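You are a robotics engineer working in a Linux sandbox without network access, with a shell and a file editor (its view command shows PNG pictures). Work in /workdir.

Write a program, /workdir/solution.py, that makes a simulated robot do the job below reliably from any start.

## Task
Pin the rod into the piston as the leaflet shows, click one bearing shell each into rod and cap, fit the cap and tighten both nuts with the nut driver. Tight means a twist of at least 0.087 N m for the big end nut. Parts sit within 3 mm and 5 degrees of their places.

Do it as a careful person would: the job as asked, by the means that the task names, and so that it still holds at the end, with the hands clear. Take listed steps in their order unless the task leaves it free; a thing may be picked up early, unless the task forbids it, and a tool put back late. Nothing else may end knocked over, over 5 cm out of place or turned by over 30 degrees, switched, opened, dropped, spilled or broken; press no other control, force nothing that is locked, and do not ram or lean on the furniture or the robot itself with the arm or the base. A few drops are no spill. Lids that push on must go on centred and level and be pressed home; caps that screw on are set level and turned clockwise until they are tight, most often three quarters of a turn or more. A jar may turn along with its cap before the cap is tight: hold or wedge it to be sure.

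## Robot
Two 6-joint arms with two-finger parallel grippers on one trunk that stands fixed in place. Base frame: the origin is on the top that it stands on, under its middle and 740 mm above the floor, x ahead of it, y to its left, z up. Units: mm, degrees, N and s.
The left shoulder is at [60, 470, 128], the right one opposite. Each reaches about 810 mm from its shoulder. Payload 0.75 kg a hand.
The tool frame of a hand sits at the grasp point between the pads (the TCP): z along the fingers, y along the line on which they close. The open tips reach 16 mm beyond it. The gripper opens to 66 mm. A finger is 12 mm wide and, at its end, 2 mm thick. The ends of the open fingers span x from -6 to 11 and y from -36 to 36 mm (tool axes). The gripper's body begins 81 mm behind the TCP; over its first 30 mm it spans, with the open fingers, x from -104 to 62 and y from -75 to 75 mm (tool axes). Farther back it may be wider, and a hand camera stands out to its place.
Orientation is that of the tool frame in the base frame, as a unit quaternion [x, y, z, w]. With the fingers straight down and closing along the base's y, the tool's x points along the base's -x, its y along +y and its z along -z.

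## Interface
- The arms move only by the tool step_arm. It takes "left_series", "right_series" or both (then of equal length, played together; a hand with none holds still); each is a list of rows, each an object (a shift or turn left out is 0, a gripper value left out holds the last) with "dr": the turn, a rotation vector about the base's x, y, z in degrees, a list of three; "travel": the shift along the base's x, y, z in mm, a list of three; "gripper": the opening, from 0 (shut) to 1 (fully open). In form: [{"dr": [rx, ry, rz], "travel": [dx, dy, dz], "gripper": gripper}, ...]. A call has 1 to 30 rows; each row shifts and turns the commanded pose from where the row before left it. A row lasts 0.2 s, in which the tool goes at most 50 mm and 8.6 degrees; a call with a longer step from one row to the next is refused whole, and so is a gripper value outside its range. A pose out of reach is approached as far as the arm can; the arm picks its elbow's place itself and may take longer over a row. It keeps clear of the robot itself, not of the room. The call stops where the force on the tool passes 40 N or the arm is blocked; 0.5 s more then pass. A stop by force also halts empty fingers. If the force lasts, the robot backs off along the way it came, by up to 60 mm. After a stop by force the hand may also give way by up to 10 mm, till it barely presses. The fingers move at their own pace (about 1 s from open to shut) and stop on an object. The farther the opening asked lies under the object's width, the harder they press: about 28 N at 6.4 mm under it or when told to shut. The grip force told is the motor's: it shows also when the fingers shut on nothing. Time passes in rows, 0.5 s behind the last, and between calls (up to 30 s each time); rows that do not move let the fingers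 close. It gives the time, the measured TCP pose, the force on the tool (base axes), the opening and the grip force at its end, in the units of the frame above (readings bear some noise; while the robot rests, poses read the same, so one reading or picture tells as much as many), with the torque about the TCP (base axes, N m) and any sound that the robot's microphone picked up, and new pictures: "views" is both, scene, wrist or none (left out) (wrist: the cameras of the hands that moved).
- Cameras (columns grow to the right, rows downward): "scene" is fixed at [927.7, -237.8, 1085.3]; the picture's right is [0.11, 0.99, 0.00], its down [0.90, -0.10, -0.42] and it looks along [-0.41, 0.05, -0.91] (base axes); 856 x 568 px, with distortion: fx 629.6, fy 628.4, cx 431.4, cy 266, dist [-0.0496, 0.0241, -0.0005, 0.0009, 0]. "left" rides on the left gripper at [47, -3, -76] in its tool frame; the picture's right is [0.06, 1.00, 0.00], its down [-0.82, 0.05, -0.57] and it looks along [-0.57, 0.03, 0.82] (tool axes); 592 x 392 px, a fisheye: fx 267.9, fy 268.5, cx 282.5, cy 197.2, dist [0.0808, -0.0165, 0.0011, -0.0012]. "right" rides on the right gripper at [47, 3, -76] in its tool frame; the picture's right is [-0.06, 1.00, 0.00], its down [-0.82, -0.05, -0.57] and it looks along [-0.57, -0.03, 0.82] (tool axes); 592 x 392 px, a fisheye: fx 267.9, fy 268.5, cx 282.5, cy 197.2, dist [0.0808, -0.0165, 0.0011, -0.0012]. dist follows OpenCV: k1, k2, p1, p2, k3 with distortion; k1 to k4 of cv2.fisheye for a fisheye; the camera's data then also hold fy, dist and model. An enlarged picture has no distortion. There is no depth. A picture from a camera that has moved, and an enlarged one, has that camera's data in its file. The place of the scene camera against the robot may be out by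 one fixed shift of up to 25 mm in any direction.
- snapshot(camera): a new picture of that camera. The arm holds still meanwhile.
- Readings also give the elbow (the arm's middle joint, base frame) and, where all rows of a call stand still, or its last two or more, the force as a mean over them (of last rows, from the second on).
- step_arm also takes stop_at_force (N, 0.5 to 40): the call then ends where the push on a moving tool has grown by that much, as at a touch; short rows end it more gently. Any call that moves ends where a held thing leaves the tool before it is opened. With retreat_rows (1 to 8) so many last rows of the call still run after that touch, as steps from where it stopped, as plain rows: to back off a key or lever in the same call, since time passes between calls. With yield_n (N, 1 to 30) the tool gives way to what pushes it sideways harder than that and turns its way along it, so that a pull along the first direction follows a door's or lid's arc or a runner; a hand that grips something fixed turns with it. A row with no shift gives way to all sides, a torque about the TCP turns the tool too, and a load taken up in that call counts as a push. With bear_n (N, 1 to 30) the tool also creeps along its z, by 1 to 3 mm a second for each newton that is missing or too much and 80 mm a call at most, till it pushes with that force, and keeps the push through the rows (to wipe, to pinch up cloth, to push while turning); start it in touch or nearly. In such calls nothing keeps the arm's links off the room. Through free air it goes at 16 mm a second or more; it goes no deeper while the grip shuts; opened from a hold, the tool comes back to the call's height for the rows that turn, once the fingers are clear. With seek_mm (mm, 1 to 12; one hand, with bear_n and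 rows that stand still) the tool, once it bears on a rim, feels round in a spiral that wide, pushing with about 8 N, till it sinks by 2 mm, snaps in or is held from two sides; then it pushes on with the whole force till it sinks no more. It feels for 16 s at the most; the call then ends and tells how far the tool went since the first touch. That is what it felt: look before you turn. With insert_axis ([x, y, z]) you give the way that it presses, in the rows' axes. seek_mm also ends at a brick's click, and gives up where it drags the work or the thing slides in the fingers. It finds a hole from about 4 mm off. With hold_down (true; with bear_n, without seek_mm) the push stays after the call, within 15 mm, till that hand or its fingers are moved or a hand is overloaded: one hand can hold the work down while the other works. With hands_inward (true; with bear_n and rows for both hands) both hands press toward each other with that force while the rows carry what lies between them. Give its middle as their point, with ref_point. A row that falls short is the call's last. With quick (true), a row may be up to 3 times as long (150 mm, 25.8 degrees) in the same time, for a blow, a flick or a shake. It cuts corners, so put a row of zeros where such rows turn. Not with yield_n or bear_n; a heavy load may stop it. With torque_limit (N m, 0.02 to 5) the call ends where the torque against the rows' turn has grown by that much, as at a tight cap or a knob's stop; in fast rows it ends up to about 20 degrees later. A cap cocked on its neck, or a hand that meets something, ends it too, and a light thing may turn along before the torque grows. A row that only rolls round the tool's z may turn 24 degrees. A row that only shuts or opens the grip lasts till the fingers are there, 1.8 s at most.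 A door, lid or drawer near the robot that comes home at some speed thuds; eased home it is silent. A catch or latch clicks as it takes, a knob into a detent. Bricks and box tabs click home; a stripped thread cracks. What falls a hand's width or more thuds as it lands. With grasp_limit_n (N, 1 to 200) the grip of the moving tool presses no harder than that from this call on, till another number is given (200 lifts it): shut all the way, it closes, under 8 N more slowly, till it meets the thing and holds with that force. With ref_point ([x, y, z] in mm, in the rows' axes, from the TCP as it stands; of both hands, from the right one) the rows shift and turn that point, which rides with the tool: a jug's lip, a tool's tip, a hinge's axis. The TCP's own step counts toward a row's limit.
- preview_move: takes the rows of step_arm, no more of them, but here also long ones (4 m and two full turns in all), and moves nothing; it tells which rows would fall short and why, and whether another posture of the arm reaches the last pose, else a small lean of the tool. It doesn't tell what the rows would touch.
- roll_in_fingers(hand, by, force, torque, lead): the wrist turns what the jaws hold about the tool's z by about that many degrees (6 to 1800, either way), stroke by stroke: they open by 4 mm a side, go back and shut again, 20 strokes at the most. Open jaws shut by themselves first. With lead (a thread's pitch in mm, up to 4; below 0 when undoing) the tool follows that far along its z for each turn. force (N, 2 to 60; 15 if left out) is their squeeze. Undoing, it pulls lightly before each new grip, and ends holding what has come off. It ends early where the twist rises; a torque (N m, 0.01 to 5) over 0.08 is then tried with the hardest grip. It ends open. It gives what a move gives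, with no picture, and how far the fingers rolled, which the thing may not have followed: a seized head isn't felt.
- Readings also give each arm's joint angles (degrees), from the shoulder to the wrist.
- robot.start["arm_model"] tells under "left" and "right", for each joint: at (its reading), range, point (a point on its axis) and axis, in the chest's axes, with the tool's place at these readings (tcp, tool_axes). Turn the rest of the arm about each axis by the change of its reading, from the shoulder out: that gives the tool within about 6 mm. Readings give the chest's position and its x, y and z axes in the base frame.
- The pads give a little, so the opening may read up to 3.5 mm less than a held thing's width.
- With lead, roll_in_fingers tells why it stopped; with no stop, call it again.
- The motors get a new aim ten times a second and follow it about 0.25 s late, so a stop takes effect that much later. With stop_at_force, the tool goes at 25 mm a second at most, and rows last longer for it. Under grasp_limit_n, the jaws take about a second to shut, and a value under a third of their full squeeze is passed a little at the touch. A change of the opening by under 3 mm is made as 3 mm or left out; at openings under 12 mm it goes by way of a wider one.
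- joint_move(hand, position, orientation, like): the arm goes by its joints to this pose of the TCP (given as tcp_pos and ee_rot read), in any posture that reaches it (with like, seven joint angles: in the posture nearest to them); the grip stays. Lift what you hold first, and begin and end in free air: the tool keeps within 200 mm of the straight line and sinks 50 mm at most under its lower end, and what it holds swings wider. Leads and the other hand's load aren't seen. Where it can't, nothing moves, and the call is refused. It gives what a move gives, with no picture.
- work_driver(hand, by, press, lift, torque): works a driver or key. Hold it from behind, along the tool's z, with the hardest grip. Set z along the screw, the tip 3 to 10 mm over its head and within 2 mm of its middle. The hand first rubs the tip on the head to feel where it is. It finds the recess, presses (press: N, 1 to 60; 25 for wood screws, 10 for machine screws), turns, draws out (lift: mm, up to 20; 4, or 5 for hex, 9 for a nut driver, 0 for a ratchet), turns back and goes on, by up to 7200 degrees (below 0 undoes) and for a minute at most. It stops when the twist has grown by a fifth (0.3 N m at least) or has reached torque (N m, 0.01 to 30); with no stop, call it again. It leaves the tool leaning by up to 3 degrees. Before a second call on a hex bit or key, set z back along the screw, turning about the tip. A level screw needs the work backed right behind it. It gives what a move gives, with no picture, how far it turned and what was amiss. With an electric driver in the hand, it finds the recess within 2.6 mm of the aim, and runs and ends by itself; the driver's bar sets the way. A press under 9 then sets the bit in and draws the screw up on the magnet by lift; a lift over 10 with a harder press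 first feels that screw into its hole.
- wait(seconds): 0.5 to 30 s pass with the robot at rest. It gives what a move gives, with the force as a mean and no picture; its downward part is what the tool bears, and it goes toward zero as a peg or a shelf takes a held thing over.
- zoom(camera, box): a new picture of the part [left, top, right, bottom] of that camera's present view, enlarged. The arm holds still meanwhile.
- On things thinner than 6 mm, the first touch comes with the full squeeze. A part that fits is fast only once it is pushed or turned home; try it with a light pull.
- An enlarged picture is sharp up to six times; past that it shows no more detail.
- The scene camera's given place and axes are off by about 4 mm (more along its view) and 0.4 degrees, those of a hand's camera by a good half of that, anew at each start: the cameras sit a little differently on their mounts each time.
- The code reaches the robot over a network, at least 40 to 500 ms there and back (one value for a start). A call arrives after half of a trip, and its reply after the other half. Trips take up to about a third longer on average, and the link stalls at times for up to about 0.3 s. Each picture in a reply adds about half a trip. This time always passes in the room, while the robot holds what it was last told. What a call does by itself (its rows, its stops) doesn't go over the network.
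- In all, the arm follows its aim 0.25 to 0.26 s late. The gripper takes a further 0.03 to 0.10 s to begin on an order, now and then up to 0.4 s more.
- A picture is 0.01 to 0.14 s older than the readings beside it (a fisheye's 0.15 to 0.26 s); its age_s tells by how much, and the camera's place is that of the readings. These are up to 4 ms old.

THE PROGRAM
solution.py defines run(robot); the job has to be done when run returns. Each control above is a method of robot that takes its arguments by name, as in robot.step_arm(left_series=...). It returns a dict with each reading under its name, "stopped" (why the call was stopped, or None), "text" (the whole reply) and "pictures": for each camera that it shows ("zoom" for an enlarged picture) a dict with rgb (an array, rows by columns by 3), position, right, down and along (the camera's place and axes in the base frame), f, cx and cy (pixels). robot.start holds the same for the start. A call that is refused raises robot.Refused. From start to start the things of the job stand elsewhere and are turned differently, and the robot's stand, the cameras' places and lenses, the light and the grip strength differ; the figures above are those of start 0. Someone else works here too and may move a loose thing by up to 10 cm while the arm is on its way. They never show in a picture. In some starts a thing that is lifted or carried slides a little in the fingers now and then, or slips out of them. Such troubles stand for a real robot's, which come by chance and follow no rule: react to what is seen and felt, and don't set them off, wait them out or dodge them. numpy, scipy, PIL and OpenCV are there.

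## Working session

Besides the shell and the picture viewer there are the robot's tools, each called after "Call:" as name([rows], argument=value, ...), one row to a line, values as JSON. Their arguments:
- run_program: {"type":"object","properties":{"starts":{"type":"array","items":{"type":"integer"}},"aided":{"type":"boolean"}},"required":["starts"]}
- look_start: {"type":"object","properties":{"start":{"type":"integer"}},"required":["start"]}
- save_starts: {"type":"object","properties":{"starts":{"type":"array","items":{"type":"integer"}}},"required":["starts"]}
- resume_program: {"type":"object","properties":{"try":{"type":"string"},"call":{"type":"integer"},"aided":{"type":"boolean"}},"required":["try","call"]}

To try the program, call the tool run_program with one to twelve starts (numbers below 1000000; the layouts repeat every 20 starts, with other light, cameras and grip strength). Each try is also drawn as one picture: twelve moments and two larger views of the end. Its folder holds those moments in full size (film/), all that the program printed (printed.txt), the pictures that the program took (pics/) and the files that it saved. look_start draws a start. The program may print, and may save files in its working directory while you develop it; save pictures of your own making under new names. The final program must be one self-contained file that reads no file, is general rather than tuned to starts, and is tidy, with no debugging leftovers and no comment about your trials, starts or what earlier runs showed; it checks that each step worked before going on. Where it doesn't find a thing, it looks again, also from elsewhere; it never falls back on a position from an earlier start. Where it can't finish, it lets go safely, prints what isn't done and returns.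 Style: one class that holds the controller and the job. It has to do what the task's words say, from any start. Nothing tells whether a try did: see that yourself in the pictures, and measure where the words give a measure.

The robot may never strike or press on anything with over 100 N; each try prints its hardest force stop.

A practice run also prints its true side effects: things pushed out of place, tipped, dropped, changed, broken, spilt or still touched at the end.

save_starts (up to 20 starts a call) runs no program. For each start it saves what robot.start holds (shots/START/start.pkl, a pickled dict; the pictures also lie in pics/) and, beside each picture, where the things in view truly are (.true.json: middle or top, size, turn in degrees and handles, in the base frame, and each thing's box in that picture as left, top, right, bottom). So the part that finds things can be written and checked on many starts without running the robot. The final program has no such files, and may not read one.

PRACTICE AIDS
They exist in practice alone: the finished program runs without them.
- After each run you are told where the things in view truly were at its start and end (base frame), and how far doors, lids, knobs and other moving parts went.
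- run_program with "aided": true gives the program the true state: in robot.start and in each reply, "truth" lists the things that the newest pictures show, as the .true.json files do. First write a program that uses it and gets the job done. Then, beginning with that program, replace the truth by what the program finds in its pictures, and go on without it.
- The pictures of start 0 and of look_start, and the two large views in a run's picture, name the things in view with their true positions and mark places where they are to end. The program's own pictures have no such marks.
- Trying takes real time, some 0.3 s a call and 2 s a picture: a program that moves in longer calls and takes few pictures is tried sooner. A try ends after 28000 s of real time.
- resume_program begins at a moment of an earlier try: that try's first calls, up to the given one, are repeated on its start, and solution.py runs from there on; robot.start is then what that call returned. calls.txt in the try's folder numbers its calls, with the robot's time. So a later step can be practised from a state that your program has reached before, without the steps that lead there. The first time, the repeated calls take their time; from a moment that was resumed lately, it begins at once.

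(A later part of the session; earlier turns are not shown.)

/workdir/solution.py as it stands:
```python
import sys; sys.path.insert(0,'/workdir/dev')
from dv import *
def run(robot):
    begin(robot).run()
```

```bash
cd /workdir; wc -l src/*.py dev/*.py; cat build.py
```

```text
   283 src/a_geometry.py
   210 src/b_models.py
   186 src/c_fit.py
   222 src/d_arm.py
   751 src/e_job.py
   356 src/f_steps.py
   437 src/g_leaflet.py
    17 dev/an1.py
    17 dev/an10.py
    19 dev/an11.py
     9 dev/an12.py
    23 dev/an2.py
     8 dev/an3.py
    15 dev/an4.py
    27 dev/an5.py
    17 dev/an6.py
    14 dev/an7.py
    16 dev/an8.py
     6 dev/an9.py
    59 dev/ba.py
    23 dev/ba1.py
    10 dev/ba2.py
     6 dev/calls.py
  2445 dev/core.py
    33 dev/dial.py
     9 dev/dial2.py
    35 dev/dial3.py
    59 dev/dry.py
    98 dev/dv.py
    26 dev/e3.py
    10 dev/ed.py
    72 dev/fing.py
     3 dev/full.py
   268 dev/geo.py
    35 dev/kin.py
     8 dev/m1.py
     9 dev/m2.py
     9 dev/mv.py
    40 dev/off.py
    17 dev/plot.py
    53 dev/pmodel.py
    20 dev/rec.py
    23 dev/s1.py
     7 dev/st1.py
     9 dev/st2.py
    37 dev/study.py
     8 dev/t1.py
    17 dev/t_arm.py
    13 dev/t_ctl.py
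    21 dev/t_ctl2.py
    20 dev/t_ctl3.py
    16 dev/t_ctl4.py
    12 dev/t_ctl5.py
    21 dev/t_err.py
    31 dev/t_err2.py
    13 dev/t_fing.py
    11 dev/t_mount.py
    18 dev/t_noise.py
    26 dev/t_scene.py
    20 dev/t_set.py
     9 dev/t_set2.py
     6 dev/t_set3.py
     4 dev/t_set4.py
     8 dev/t_zoom.py
     8 dev/tm.py
    39 dev/tools.py
    27 dev/tri0.py
    37 dev/tri1.py
    38 dev/tri2.py
    18 dev/x1.py
    21 dev/x2.py
    17 dev/x3.py
    67 dev/x4.py
    25 dev/x5.py
    25 dev/x6.py
    37 dev/x7.py
    13 dev/x8.py
    31 dev/x_collect.py
    18 dev/x_creep.py
  6751 total
"""python build.py [final | SCRIPT]: concatenates src into dev/core.py; solution.py is the final file or a dev stub"""
import sys,glob
src=''.join(open(f).read() for f in sorted(glob.glob('/workdir/src/*.py')))
open('/workdir/dev/core.py','w').write(src)
if len(sys.argv)>1:
    open('/workdir/solution.py','w').write(src if sys.argv[1]=='final' else "import sys; sys.path.insert(0,'/workdir/dev')\n"+open(f'/workdir/dev/{sys.argv[1]}.py').read())
```

```bash
cd /workdir; cat src/e_job.py
```

```text
# ---------------------------------------------------------------- the job

NUTS = ("nut 1", "nut 2")
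PARTS = ("piston", "rod", "pin", "cap", "shell 1", "shell 2", "driver", *NUTS)
HOME_DOUBTS = {"piston": spread((0.3, 0.3, 0.1), (0.1, 0.1, 1)), "rod": spread((0.7, 0.7, 0.2), (0.4, 0.4, 1.5)),
               "pin": spread((1.5, 0.2, 0.2), (0.01, 0.2, 0.2)), "cap": spread((0.8, 0.8, 0.2), (1, 0.3, 1.5)),
               "shell 1": spread((0.8, 0.3, 0.3), (6, 1, 1)), "shell 2": spread((0.8, 0.3, 0.3), (6, 1, 1)),
               "driver": spread((0.5, 0.5, 0.1), (0.7, 0.7, 5))}
ARM_DOUBTS = {"base": spread((15, 15, 3), (0.4, 0.4, 1)), "joints": spread((1, 0.6, 0.6), (3.5, 2.2, 3.5)),
              "rest": spread(0.4, (0.17, 0.17, 0.3)), "camera": spread(2.2, 0.2)}
PARKING = {"left": np.array([-25.0, -20, 90, 0, 100, 0]), "right": np.array([25.0, -20, 90, 0, 100, 0])}
LEAST_MOVES = np.array([0.12, 0.15, 0.25, 0.45, 0.3, 0.45])
MOVE_NOISE = spread(0.45, 0.13)
FRICTION_DOUBT = np.diag([0.01, 0.04, 0.04, 0.04, 0.04, 0.04, 0.03, 0.05, 0.06, 0.04, 0.04, 0.04]) ** 2
LIMIT = 60  # what costs more than this is not tried
TWIST_GRIP = 8  # N; on the six-sided handle this carries well over the twist that makes a nut tight
HALVES, SIXTHS = spin(2, [0, 180]), spin(2, range(0, 360, 60))
FINGERTIPS = np.array([PAD + [0, 8, 0], PAD - [0, 8, 0], PAD - 15 * Z])


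class Unfinished(Exception):
    """A step could not be done."""


def hand_poses(point, tilt, heading, roll=0, depth=5):
    """Poses of the tool whose pads have the point so deep between them, for each tilt from straight down."""
    out = spin(2, heading) @ spin(1, 180 - np.asarray(tilt, float)) @ spin(2, roll) @ pose(depth * Z - PAD)
    out[..., :3, 3] += point
    return out


def grips(width, gap, points, tilts, headings, depth=3, turns=(np.eye(4),), mirror=False, avoid=None, rolls=(0, 180),
          cost=0, final=False):
    """Ways to hold a thing, in its own frame: how wide it is there, how far to open and the poses of the tool.

    Those that come near the boxes to avoid cost more. A final grip can put the thing in its place.
    """
    poses = np.array([hand_poses(*choice, depth) for choice in itertools.product(points, tilts, headings, rolls)])
    if mirror:
        poses = np.r_[poses, np.diag([1, -1, 1, 1]) @ poses @ np.diag([1, -1, 1, 1])]
    poses = (np.reshape(turns, (-1, 1, 4, 4)) @ poses).reshape(-1, 4, 4)
    room = np.full(len(poses), 2) if avoid is None else clearance(poses, hand_body(gap), obstacles([(np.eye(4), avoid)]), 2)
    return Record(width=width, gap=gap, depth=depth, final=final, poses=poses, costs=cost + short_of(room, 2, 0.6))


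def only(grip, poses, costs):
    """The same kind of grip at just these poses."""
    return Record(**dict(vars(grip), poses=poses, costs=costs))


def handling(name, boxes):
    """How a part is handled: its final grips, and the relay grips that get it from where it lies into one of those.

    A part with rests is put down in one of them in between; the others pass from hand to hand, leaning so far.
    """
    final, relay = functools.partial(grips, final=True), grips
    lean, rests, lying = 180, [], HALVES @ inv(ON_SIDE)
    if name == "piston":
        finals = relays = [final(4.2, 13, [(-16.8, -28.3, 61)], (50, 52, 54, 56), [-29], 3, HALVES, True, rolls=[0])]
        rests = RESTS["piston"]
    elif name == "rod":
        finals = [final(21, 30, [(0, 0, z) for z in (-56, -63, -70, -84)], [*range(45, 81, 5), *range(90, 131, 10)],
                        (0, 180), avoid=boxes)]
        relays = [relay(20, 29, [(0, -7, -30), (0, -14, -27)], range(10, 41, 5), [90], 4, HALVES, avoid=boxes), *finals]
        lean = 10
    elif name == "pin":
        finals = [final(18, 25, [(23.5, 0, 0)], range(20, 56, 5), [180], 5.5, spin(0, range(0, 360, 30)))]
        relays = [relay(18, 25, [(x, 0, 0) for x in (0, 3)], range(5, 46, 5), [0], depth, spin(0, range(-20, 26, 5)),
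                        cost=6 - depth) for depth in (6, 3)]
        lean = 90
    elif name == "cap":
        finals = [final(20, 30, [(0, -28.5, -12)], range(-30, 211, 5), [90], 3, HALVES, avoid=boxes)]
        relays = [*finals, relay(24, 34, [(-12, y, 2) for y in (-31, 31)], range(0, 51, 10), (90, -90), 3, lying)]
    elif name == "driver":
        turns = spin(2, range(0, 360, 30))
        finals = [final(30.5, 44, [(0, 0, 52), (0, 0, 58)], (55, 60, 65), [0], 9, turns, rolls=[0])]
        relays, lean = [relay(30.5, 44, [(0, 0, 54), (0, 0, 84)], range(50, 131, 16), [0], 8, turns)], 40
    elif name in NUTS:
        finals = [final(10, 18, [(0, 0, 7)], (44, 46, 48), [90], 2, SIXTHS, rolls=[0]),
                  final(11.5, 19, [(0, 0, 6)], (54, 58, 62), [0], 0.5, SIXTHS, rolls=[0], cost=25)]
        relays = [relay(10, 18, [(0, 0, 7)], range(0, 46, 5), [90], 2, SIXTHS),
                  relay(9, 17, [(4.5, 0, 2)], range(0, 46, 5), (90, -90), 2, inv(ON_SIDE))]
        rests = RESTS["nut"]
    else:
        finals = [final(20.4, 30, [(0, -21.1, -2.5)], range(0, 76, 5), [90], 3.5, HALVES),
                  final(47, 53, [(x, 0, -2) for x in (-4, -8)], range(10, 61, 5), [0], 3.5, HALVES)]
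        relays = [finals[0], relay(20.4, 30, [(0, 0, -22.3)], range(130, 231, 10), [90], 6),
                  relay(2.5, 14, [(-22.3, 0, 4)], range(0, 51, 10), (90, -90), 3, spin(0, range(-60, 61, 20))[:, None] @ lying)]
        lean = 60
    return Record(finals=finals, relays=relays, lean=lean, rests=[T for T, _ in rests])


def pokes(point, way, tilts, headings):
    """Ways to press on a point of a thing with the shut fingertips, whose foremost corner then lies there."""
    out = grips(0, 0, [(0, 0, 0)], tilts, headings, -0.7)
    corners = out.poses[:, :3, 0] * 4.9
    out.poses[:, :3, 3] += point - corners * np.sign(corners @ way)[:, None]
    return out


def corner_poses(point, gap, dice, count):
    """Random poses of the tool in which the lowest corner of its fingertips lies at the point."""
    out = (spin(2, dice.uniform(0, 360, count)) @ spin(1, dice.uniform(120, 180, count))
           @ spin(0, dice.uniform(-55, 55, count)) @ spin(2, dice.choice((0, 180), count)))
    corners = PAD - np.sign(out[:, 2, :3]) * [4.9, gap / 2 + 0.4, 0]
    out[:, :3, 3] = point - np.einsum("nij,nj->ni", out[:, :3, :3], corners)
    return out[np.abs(out[:, 2, 0]) > 0.3]


def clash(first, first_poses, second, second_poses):
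    """How much each pair of grips on one thing gets in each other's way, also while one hand comes or goes."""
    boxes, cost = obstacles([(np.eye(4), hand_boxes(first.gap))]), 0
    for leaving, coming, want in ((0, 0, 6), (0, 40, 10), (35, 0, 10)):
        relative = np.linalg.inv(backed(first_poses, leaving))[:, None] @ backed(second_poses, coming)
        cost += short_of(clearance(relative, hand_body(second.gap), boxes, want), want, want / 4)
    return cost.reshape(len(first_poses), -1)


def grounded(grip, rest):
    """How much each pose of a grip is hindered by the ground on which the thing lies in this rest."""
    return short_of(clearance(rest @ grip.poses, hand_body(grip.gap), obstacles([(np.eye(4), GROUND_BOXES[0])]), 3), 3, 0.8)


def between_pads(held, scale=1.0):
    """The doubt about a thing that the fingers hold at this pose."""
    C = carried(inv(pose(PAD - 4 * Z)) @ held)
    return C @ spread((0.7, 0.2, 0.7), (1.2, 2.5, 0.8)) @ C.T * scale ** 2


def backed(T, distance):
    """The pose of a tool that has backed away along its fingers."""
    return T @ pose(-distance * Z)


def screwed(angle):
    """The move of a nut that is turned clockwise by so many degrees."""
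    return pose(-angle / 360 * PITCH * Z, -angle * Z)


def eased(count):
    """About so many shares of a way, up to 1, that start and end gently."""
    share = np.linspace(0, 1, int(count) + 2)[1:]
    return share - 0.12 * np.sin(2 * np.pi * share)


def short_of(have, want, scale):
    return (np.maximum(want - have, 0) / scale) ** 2


class PistonJob:
    """Drives the two arms and builds the piston and rod."""

    def __init__(self, robot):
        self.robot = robot
        self.lenses = robot.start["pictures"]
        self.models = {"board": board_model(), "leaflet": leaflet_model(), "piston": piston_model(), "rod": rod_model(),
                       "pin": pin_model(), "cap": cap_model(), "shell 1": shell_model(), "shell 2": shell_model(),
                       "driver": driver_model(), "nut 1": nut_model(), "nut 2": nut_model()}
        self.handling = {name: handling(name, self.models[name].boxes) for name in PARTS}
        self.things = {name: Record(pose=pose(place), parent=None, shape=self.models[name].shape)
                       for name, place in {"board": (0, 0, 0), **HOMES}.items()}
        self.lost, self.clicks = set(), 0
        doubts = {**dict.fromkeys((*PARTS, "scene camera"), spread(1, 1)), **HOME_DOUBTS,
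                  **{f"{side} {key}": doubt for side in SIDES for key, doubt in ARM_DOUBTS.items()}}
        self.slots = {name: slice(6 * k, 6 * k + 6) for k, name in enumerate(doubts)}
        self.doubt = block_diag(*doubts.values())
        self.arms = {}
        for side in SIDES:
            posture = read_posture(robot.start, side)
            self.arms[side] = Record(posture=posture, command=tool_pose(side, posture - sag(posture)), base=np.eye(4),
                                     offsets=np.zeros(6), rest=np.zeros(6), bias=np.zeros(6), play=np.zeros(6),
                                     friction_doubt=FRICTION_DOUBT, grip=None)
            self.things[side] = Record(pose=np.eye(4), parent=None, shape=None)
            self.things[side + " camera"] = Record(pose=CAMERA_MOUNTS[side], parent=side, shape=None)
        self.take_in(robot.start)

    # ------------------------------------------------------------ what is known, and how well

    def take_in(self, reply):
        """Notes the readings of a reply, and whether the fingers still hold what they took."""
        self.clicks += "snap" in (reply.get("heard") or "")
        for side, arm in self.arms.items():
            self.note_posture(side, read_posture(reply, side))
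            arm.gap = reply[side + "_finger_gap"]
            self.things[side].shape = hand_shape(round(arm.gap))
        for side, arm in self.arms.items():
            name = self.load(side)
            if name and arm.gap < 0.45 * arm.grip.width:
                self.put(name, self.where(name), spread(1, 1))
                self.miss_thing(name, "slipped out of the fingers")
        return reply

    def miss_thing(self, name, how):
        self.lost.add(name)
        raise Unfinished(f"the {name} {how}")

    def note_posture(self, side, posture):
        """What the arm's model leaves unexplained is forgotten as the arm moves on."""
        arm = self.arms[side]
        kept = np.exp(-norm((posture - arm.posture) * LEVERS) / 200)
        self.forget(side + " rest", kept, ARM_DOUBTS["rest"])
        arm.posture, arm.rest = posture, arm.rest * kept
        kept = kept ** 0.25
        arm.bias, arm.play = arm.bias * kept, arm.play * kept
        arm.friction_doubt = kept ** 2 * arm.friction_doubt + (1 - kept ** 2) * FRICTION_DOUBT
        self.things[side].pose = self.true_pose(side, posture)

    def forget(self, name, kept, doubt):
        slot = self.slots[name]
        self.doubt[slot] *= kept
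        self.doubt[:, slot] *= kept
        self.doubt[slot, slot] += (1 - kept ** 2) * doubt

    def true_pose(self, side, posture):
        arm = self.arms[side]
        return arm.base @ tool_pose(side, posture + arm.offsets) @ pose(*arm.rest.reshape(2, 3))

    def posture(self, side, T):
        """The readings at which the tool truly has this pose."""
        arm = self.arms[side]
        return posture_for(side, inv(arm.base) @ T @ inv(pose(*arm.rest.reshape(2, 3)))) - arm.offsets

    def where(self, name):
        return world_pose(self.things, name)

    def holder(self, name):
        """The hand that carries a thing, or None."""
        return next((side for side in SIDES if side in lineage(self.things, name)), None)

    def load(self, side):
        """The part that a hand's fingers hold, or None."""
        return next((name for name in PARTS if name in self.things and self.things[name].parent == side), None)

    def offset(self, name, T):
        """The shift and the turn by which a thing is off a pose, in that pose's axes."""
        return twist_of(inv(T) @ self.where(name)).reshape(2, 3)

    def root(self, name):
        """The part that a thing is built onto, or the thing itself."""
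        return [link for link in lineage(self.things, name) if link not in SIDES][-1]

    def twist_rows(self, name):
        """How the twist of a thing or a tool depends on all that is in doubt."""
        rows = np.zeros((6, len(self.doubt)))
        if name in SIDES:
            posture = self.arms[name].posture + self.arms[name].offsets
            rows[:, self.slots[name + " base"]] = carried(tool_pose(name, posture))
            rows[:, self.slots[name + " joints"]] = jacobian(name, posture)
            name += " rest"
        rows[:, self.slots[name]] = np.eye(6)
        return rows

    def learn(self, result):
        """Takes in what a fit found out about its free things."""
        rows = np.concatenate([self.twist_rows(name) for name in result.poses])
        prior = rows @ self.doubt @ rows.T
        gain = np.linalg.solve(prior, rows @ self.doubt).T
        self.doubt = self.doubt - gain @ (prior - result.covariance) @ gain.T
        self.doubt = (self.doubt + self.doubt.T) / 2
        step = {name: (gain @ result.twists)[slot] for name, slot in self.slots.items()}
        for name in set(step) & set(self.things):
            self.things[name].pose = self.things[name].pose @ pose(*step[name].reshape(2, 3))
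        for side, arm in self.arms.items():
            arm.base = arm.base @ pose(*step[side + " base"].reshape(2, 3))
            arm.offsets, arm.rest = arm.offsets + step[side + " joints"], arm.rest + step[side + " rest"]
            self.things[side].pose = self.true_pose(side, arm.posture)

    def put(self, name, T, doubt, parent=None):
        """Notes that a thing has this pose on its parent, or in the world."""
        self.things[name] = Record(pose=T, parent=parent, shape=self.models[name].shape if name in self.models else None)
        slot = self.slots[name]
        self.doubt[slot], self.doubt[:, slot] = 0, 0
        self.doubt[slot, slot] = doubt

    def unsettle(self, name, doubt):
        """Notes that a thing may have shifted."""
        self.doubt[self.slots[name], self.slots[name]] += doubt

    def jolt(self, shift, turn):
        """Notes that the board may have slid, which moves both arms and the scene camera in its frame."""
        rows = np.zeros((len(self.doubt), 6))
        rows[self.slots["scene camera"]] = carried(self.where("scene camera"))
        for side, arm in self.arms.items():
            rows[self.slots[side + " base"]] = carried(arm.base)
        self.doubt += rows @ spread((shift, shift, 0), (0, 0, turn)) @ rows.T
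< truncated lines 288-492 >
...C.T

        return self.rediscover([view], name, [T for _, T in sorted(found, key=lambda pair: -pair[0])[:8]], doubt, least=0.7)

    # ------------------------------------------------------------ moving

    def play(self, side, commands, gaps=(), **options):
        """Sends commanded postures as rows, some with a new gap; returns the last reply, early if a call was stopped."""
        arm, rows, gaps = self.arms[side], [], dict(gaps)
        for k, T in enumerate(tool_pose(side, np.array(commands))):
            travel, turn = T[:3, 3] - arm.command[:3, 3], turn_of(T @ inv(arm.command))
            count = int(max(norm(travel) / 48, norm(turn) / 8.3) / (3 if options.get("quick") else 1)) + 1
            travel, turn = np.round(travel / count, 1), np.round(turn / count, 2)
            still = norm(travel) < 0.15 and norm(turn) < 0.025
            rows += [{} if still else {"travel": travel.tolist(), "dr": turn.tolist()} for _ in range(count)]
            if gaps.get(k) is not None:
                rows[-count]["gripper"] = float(np.clip(gaps[k] / 66, 0, 1))
            if not still:
                arm.command = pose(arm.command[:3, 3] + count * travel, turn_of(pose(turn=count * turn) @ arm.command))
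        for part in np.array_split(rows, -(-len(rows) // 30)):
            reply = self.take_in(self.robot.step_arm(**{side + "_series": list(part)}, **options))
            if reply["stopped"]:
                arm.command = tool_pose(side, arm.posture)
                break
        return reply

    def holding(self, side, posture):
        """The command that just holds the arm and its load in a posture."""
        command = posture - sag(posture) + self.arms[side].bias
        for name, (weight, height) in LOADS.items():
            if self.holder(name) == side:
                middle = apply(inv(self.things[side].pose) @ self.where(name), height * Z)
                command += give(side, posture, weight * tool_pose(side, posture)[2, :3], middle)
        return command

    def commands(self, side, way):
        """The commands that bring the joints to these postures in turn, in spite of their sag and friction."""
        arm = self.arms[side]
        moves = np.diff(np.r_[[arm.posture], way], axis=0)
        rest = np.array([self.holding(side, posture) for posture in way])
        return rest + np.sign(moves) * (slack(way, moves) + arm.play)

    def adapt(self, side, aim, moves):
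        """Learns about sag and friction from how near a move through free air came to its aim."""
        arm, back = self.arms[side], np.linalg.inv(jacobian(side, aim))
        noise = back @ MOVE_NOISE @ back.T + np.diag(np.where(np.abs(moves) > 0.5 * LEAST_MOVES, 0.02, 0.15) ** 2)
        rows = np.c_[np.eye(6), np.diag(np.sign(moves))]
        gain = np.linalg.solve(rows @ arm.friction_doubt @ rows.T + noise, rows @ arm.friction_doubt).T
        step = gain @ (aim - arm.posture).clip(-1, 1)
        arm.bias, arm.play = arm.bias + step[:6], arm.play + step[6:]
        arm.friction_doubt = arm.friction_doubt - gain @ rows @ arm.friction_doubt + 0.03 * FRICTION_DOUBT

    def follow(self, side, corners, step, **options):
        """Goes through these postures at about step mm a row, easing in and out."""
        corners = np.array([self.arms[side].posture, *corners])
        lengths = np.r_[0, np.cumsum(np.linalg.norm(np.diff(corners, axis=0) * LEVERS, axis=1))]
        share = eased(lengths[-1] / step * 1.3)
        way = np.array([np.interp(share * lengths[-1], lengths, joint) for joint in corners.T]).T
        return self.play(side, self.commands(side, way), **options)

    def command(self, side, posture):
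        """Gives the joints a new command close to the last; this is more exact than rows are."""
        arm, T = self.arms[side], tool_pose(side, posture)
        if joint_room(posture) > 0:
            try:
                like = np.insert(posture * JOINT_SIGNS[side], 2, 0).tolist()
                reply = self.take_in(self.robot.joint_move(hand=side, position=T[:3, 3].tolist(), like=like,
                                                           orientation=Rotation.from_matrix(T[:3, :3]).as_quat().tolist()))
                arm.command = tool_pose(side, arm.posture) if reply["stopped"] else T
                return reply
            except self.robot.Refused:
                pass
        return self.play(side, np.linspace(posture_for(side, arm.command), posture, 3)[1:], yield_n=30)

    def move(self, side, goal, push=None):
        """A short, straight move of the tool to a pose, through free air or with a push (N) on what it meets."""
        aim = self.posture(side, goal)
        moves = aim - self.arms[side].posture
        lead = 0 if push is None else give(side, aim, push @ goal[:3, :3])
        reply = self.command(side, self.commands(side, aim[None])[0] + lead)
        if push is None and not reply["stopped"]:
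            self.adapt(side, aim, moves)
        return reply

    def glide(self, side, goal, step=12, push=None):
        """Goes straight to a pose in short moves, which keep closer to the line than a long one does."""
        start = self.things[side].pose
        twist = twist_of(inv(start) @ goal).reshape(2, 3)
        count = int(norm(twist[0]) / step) + 1
        for k in range(count):
            self.move(side, start @ pose(*twist * (k + 1) / count), push)

    def shove(self, side, goal, way, force, most, step=2.5):
        """Pushes on along a way to a pose, harder while that sticks; returns how far the tool stayed behind."""
        def behind():
            return (goal - self.things[side].pose)[:3, 3] @ way

        while behind() > 0.8 and force <= most:
            rest = max(behind() - step, 0)
            self.move(side, pose(-rest * way) @ goal, force * way)
            force = max(force + np.clip(0.7 * (behind() - rest), -1, 2), 0)
        return behind()

    def widest_arc(self, sides, centre, tools, gap, without):
        """The longest clockwise stroke round the z of a centre: the hand, its first pose on the centre and the angle."""
        turns, arcs = spin(2, np.arange(0, -360, -5)), []
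        for side, T in itertools.product(sides, tools):
            poses = centre @ turns @ T
            cost, postures = self.strain(side, poses, gap, without), self.posture(side, poses)
            good = (cost < 3.5) & (np.abs(postures - np.roll(postures, 1, 0)).max(1) < 25)
            for k in np.nonzero(good)[0]:
                count = int(np.cumprod(np.roll(good, -k)[:25]).sum())
                arcs.append((count - np.roll(cost, -k)[:count].mean(), side, turns[k] @ T, 5.0 * (count - 1)))
        if not arcs:
            raise Unfinished("no hand has room to turn there")
        return max(arcs, key=lambda arc: arc[0])[1:]

    def orbit(self, side, centre, T, angle, step):
        """The postures in which the tool swings clockwise round a stud, from its pose T on that, following the thread."""
        turns = eased(abs(angle) / step) * angle
        return self.posture(side, np.array([centre @ screwed(turn) @ T for turn in turns]))

    def stroke(self, side, centre, T, angle, force, wide):
        """Shuts the fingers, swings them round a stud, opens them and swings back; returns their gap while shut."""
        way = self.orbit(side, centre, T, angle, 17)
        way = np.r_[way, way[-2::-1], [self.posture(side, centre @ T)]]
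        out, back = np.split(self.commands(side, way), 2)
        arm = self.arms[side]
        self.play(side, [posture_for(side, arm.command), *out], {0: 20}, quick=True, grasp_limit_n=force)
        gap = arm.gap
        self.play(side, [posture_for(side, arm.command), *back], {0: wide}, quick=True, grasp_limit_n=200)
        return gap

    def bear(self, side, push=0 * Z, point=PAD):
        """Lets the arm rest where it is, or push from there with a point of the tool."""
        arm = self.arms[side]
        lead = give(side, arm.posture, push @ self.things[side].pose[:3, :3], point)
        return self.command(side, self.holding(side, arm.posture) + lead)

    def miss(self, side, goal, points):
        """How far these points of the tool are, in the world, from where they are at the goal."""
        return apply(self.things[side].pose, points) - apply(goal, points)

    def settle(self, side, goal, way, tolerance=0.5, points=FINGERTIPS, tries=5):
        """Comes to a pose along a way, again and again till the points lie close to their places across that way."""
        arm, way = self.arms[side], unit(way)
        for attempt in range(tries):
            aim = self.posture(side, goal)
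            moves = aim - self.posture(side, pose(-3 * way) @ goal)
            moves = np.where(moves < 0, -1, 1) * np.maximum(np.abs(moves), LEAST_MOVES)
            if attempt or (goal - self.things[side].pose)[:3, 3] @ way < 5:
                self.move(side, self.true_pose(side, aim - moves))
            self.move(side, goal)
            miss = self.miss(side, goal, points)
            miss = np.linalg.norm(miss - 0.6 * np.outer(miss @ way, way), axis=1).max()
            if miss < tolerance * (1 + 0.12 * attempt):
                break
        return miss

    def fingers(self, side, gap):
        """Opens or shuts the fingers; returns their gap."""
        self.take_in(self.robot.step_arm(**{side + "_series": [{"gripper": float(np.clip(gap / 66, 0, 1))}]},
                                         grasp_limit_n=200))
        return self.arms[side].gap

    # ------------------------------------------------------------ keeping clear

    def surroundings(self, side, without=()):
        """The boxes that this arm has to keep out of."""
        other, base = OTHER[side], self.arms[side].base
        placed = [(self.where(name), self.models[name].boxes) for name in self.things if name in self.models
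                  and self.holder(name) != side and not set(without) & set(lineage(self.things, name))]
        placed += [(base, ROOM_BOXES), (base @ pose(SHOULDERS[other]), FOOT_BOXES)]
        if "ground" not in without:
            placed.append((np.eye(4), GROUND_BOXES))
        if other not in without:
            placed += self.arm_boxes(other, self.arms[other].posture)
        return obstacles(placed)

    def arm_boxes(self, side, posture):
        arm = self.arms[side]
        placed = [(arm.base @ T, boxes) for T, boxes in zip(links(side, posture + arm.offsets), ARM_BOXES)]
        return placed + [(self.true_pose(side, posture), hand_boxes(arm.gap))]

    def travel(self, side, goal, gap=None, margin=20):
        """Goes to a pose or a posture through free air."""
        arm, boxes = self.arms[side], self.surroundings(side)
        bodies = [(np.eye(4), hand_body(round(width))) for width in {arm.gap, arm.gap if gap is None else gap}]
        bodies += [(inv(self.things[side].pose) @ self.where(name), self.body(name))
                   for name in PARTS if name in self.things and self.holder(name) == side]

        def level(postures):
            """The piston hangs by the rim of its skirt, so it has to stay upright."""
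            if self.load(side) != "piston":
                return postures
            held = self.things["piston"].pose
            return self.posture(side, flattened(self.true_pose(side, postures) @ held, 1) @ inv(held))

        def room(postures):
            postures = level(postures)
            tools = self.true_pose(side, postures)
            return np.min([arm_clearance(side, postures + arm.offsets, arm.base, boxes, margin + 1), 30 * joint_room(postures)]
                          + [clearance(tools @ T, body, boxes, margin + 1) for T, body in bodies], 0)

        goal = goal if goal.ndim == 1 else self.posture(side, goal)
        path = room(goal[None])[0] > 0.5 and joint_room(goal) > 0 and (
            plan_path(arm.posture, goal, room, margin) or plan_path(arm.posture, goal, room, margin / 3))
        if not path:
            raise Unfinished(f"there is no free way for the {side} arm")
        way = level(np.concatenate([between(a, b, 14) for a, b in zip(path, path[1:])]))
        if self.follow(side, way, 30 if self.load(side) else 45, gaps={0: gap})["stopped"]:
            raise Unfinished(f"the {side} arm met something on its way")

    def park(self, side):
        if norm(self.arms[side].posture - PARKING[side]) > 5:
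            self.travel(side, PARKING[side], margin=30)

    def strain(self, side, poses, gap, without=(), want=3, limit=60):
        """How awkward each pose of the tool is: near the end of a joint's range, or near something."""
        arm, boxes = self.arms[side], self.surroundings(side, (OTHER[side], *without))
        postures = self.posture(side, poses)
        room = joint_room(postures)
        cost = short_of(room, 30, 30) + short_of(room, 9, 5) + short_of(room, 1, 0.15) + short_of(poses[:, 2, 0], 0, 1)
        near = cost < limit
        if near.any():
            cost[near] += short_of(clearance(poses[near], hand_body(gap), boxes, want), want, want / 3.75)
            near = cost < limit
        if near.any():
            cost[near] += short_of(arm_clearance(side, postures[near] + arm.offsets, arm.base, boxes, 18), 18, 6)
        return cost

    def viewpoint(self, side, spot, distance, swing=0, roll=0):
        """A pose from which a hand's camera sees a spot, and how awkward it is."""
        dice, out = np.random.default_rng(1), spot - apply(self.arms[side].base, SHOULDERS[side])
        heading = np.degrees(np.arctan2(out[1], out[0])) + swing + dice.normal(0, 12, 200)
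        poses = hand_poses(spot, dice.uniform(15, 60, 200), heading, roll) @ pose((distance / 3, 0, -distance))
        cost = self.strain(side, poses, 66) + short_of(clearance(poses, hand_body(66), self.surroundings(side), 45), 45, 8)
        return poses[cost.argmin()], cost.min()

    def look_over(self, spot, distance):
        """Brings a free hand's camera to where it sees a spot; returns the hand, or None if neither gets there."""
        choices = [(*self.viewpoint(side, spot, distance, swing), side)
                   for side in SIDES if not self.load(side) for swing in (0, -40, 40)]
        T, cost, side = min(choices, key=lambda choice: choice[1])
        if cost < 30:
            self.park(OTHER[side])
            self.travel(side, T, gap=66, margin=30)
            self.pause()
            return side

    def calibrate(self, side):
        """Learns how the arm's readings are off, from a few views of the board."""
        spot = np.array([-20, 60 if side == "left" else -60, 70])
        for distance, swing, roll in ((230, 0, 0), (200, 35, 30), (170, -35, -30), (150, 0, 0)):
            self.travel(side, self.viewpoint(side, spot, distance, swing, roll)[0], margin=35)
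            self.pause()
            view = self.view(side)
            self.recognise([view], (), ("board", *HOMES))
            self.spot_nuts(view)
        self.park(side)
```

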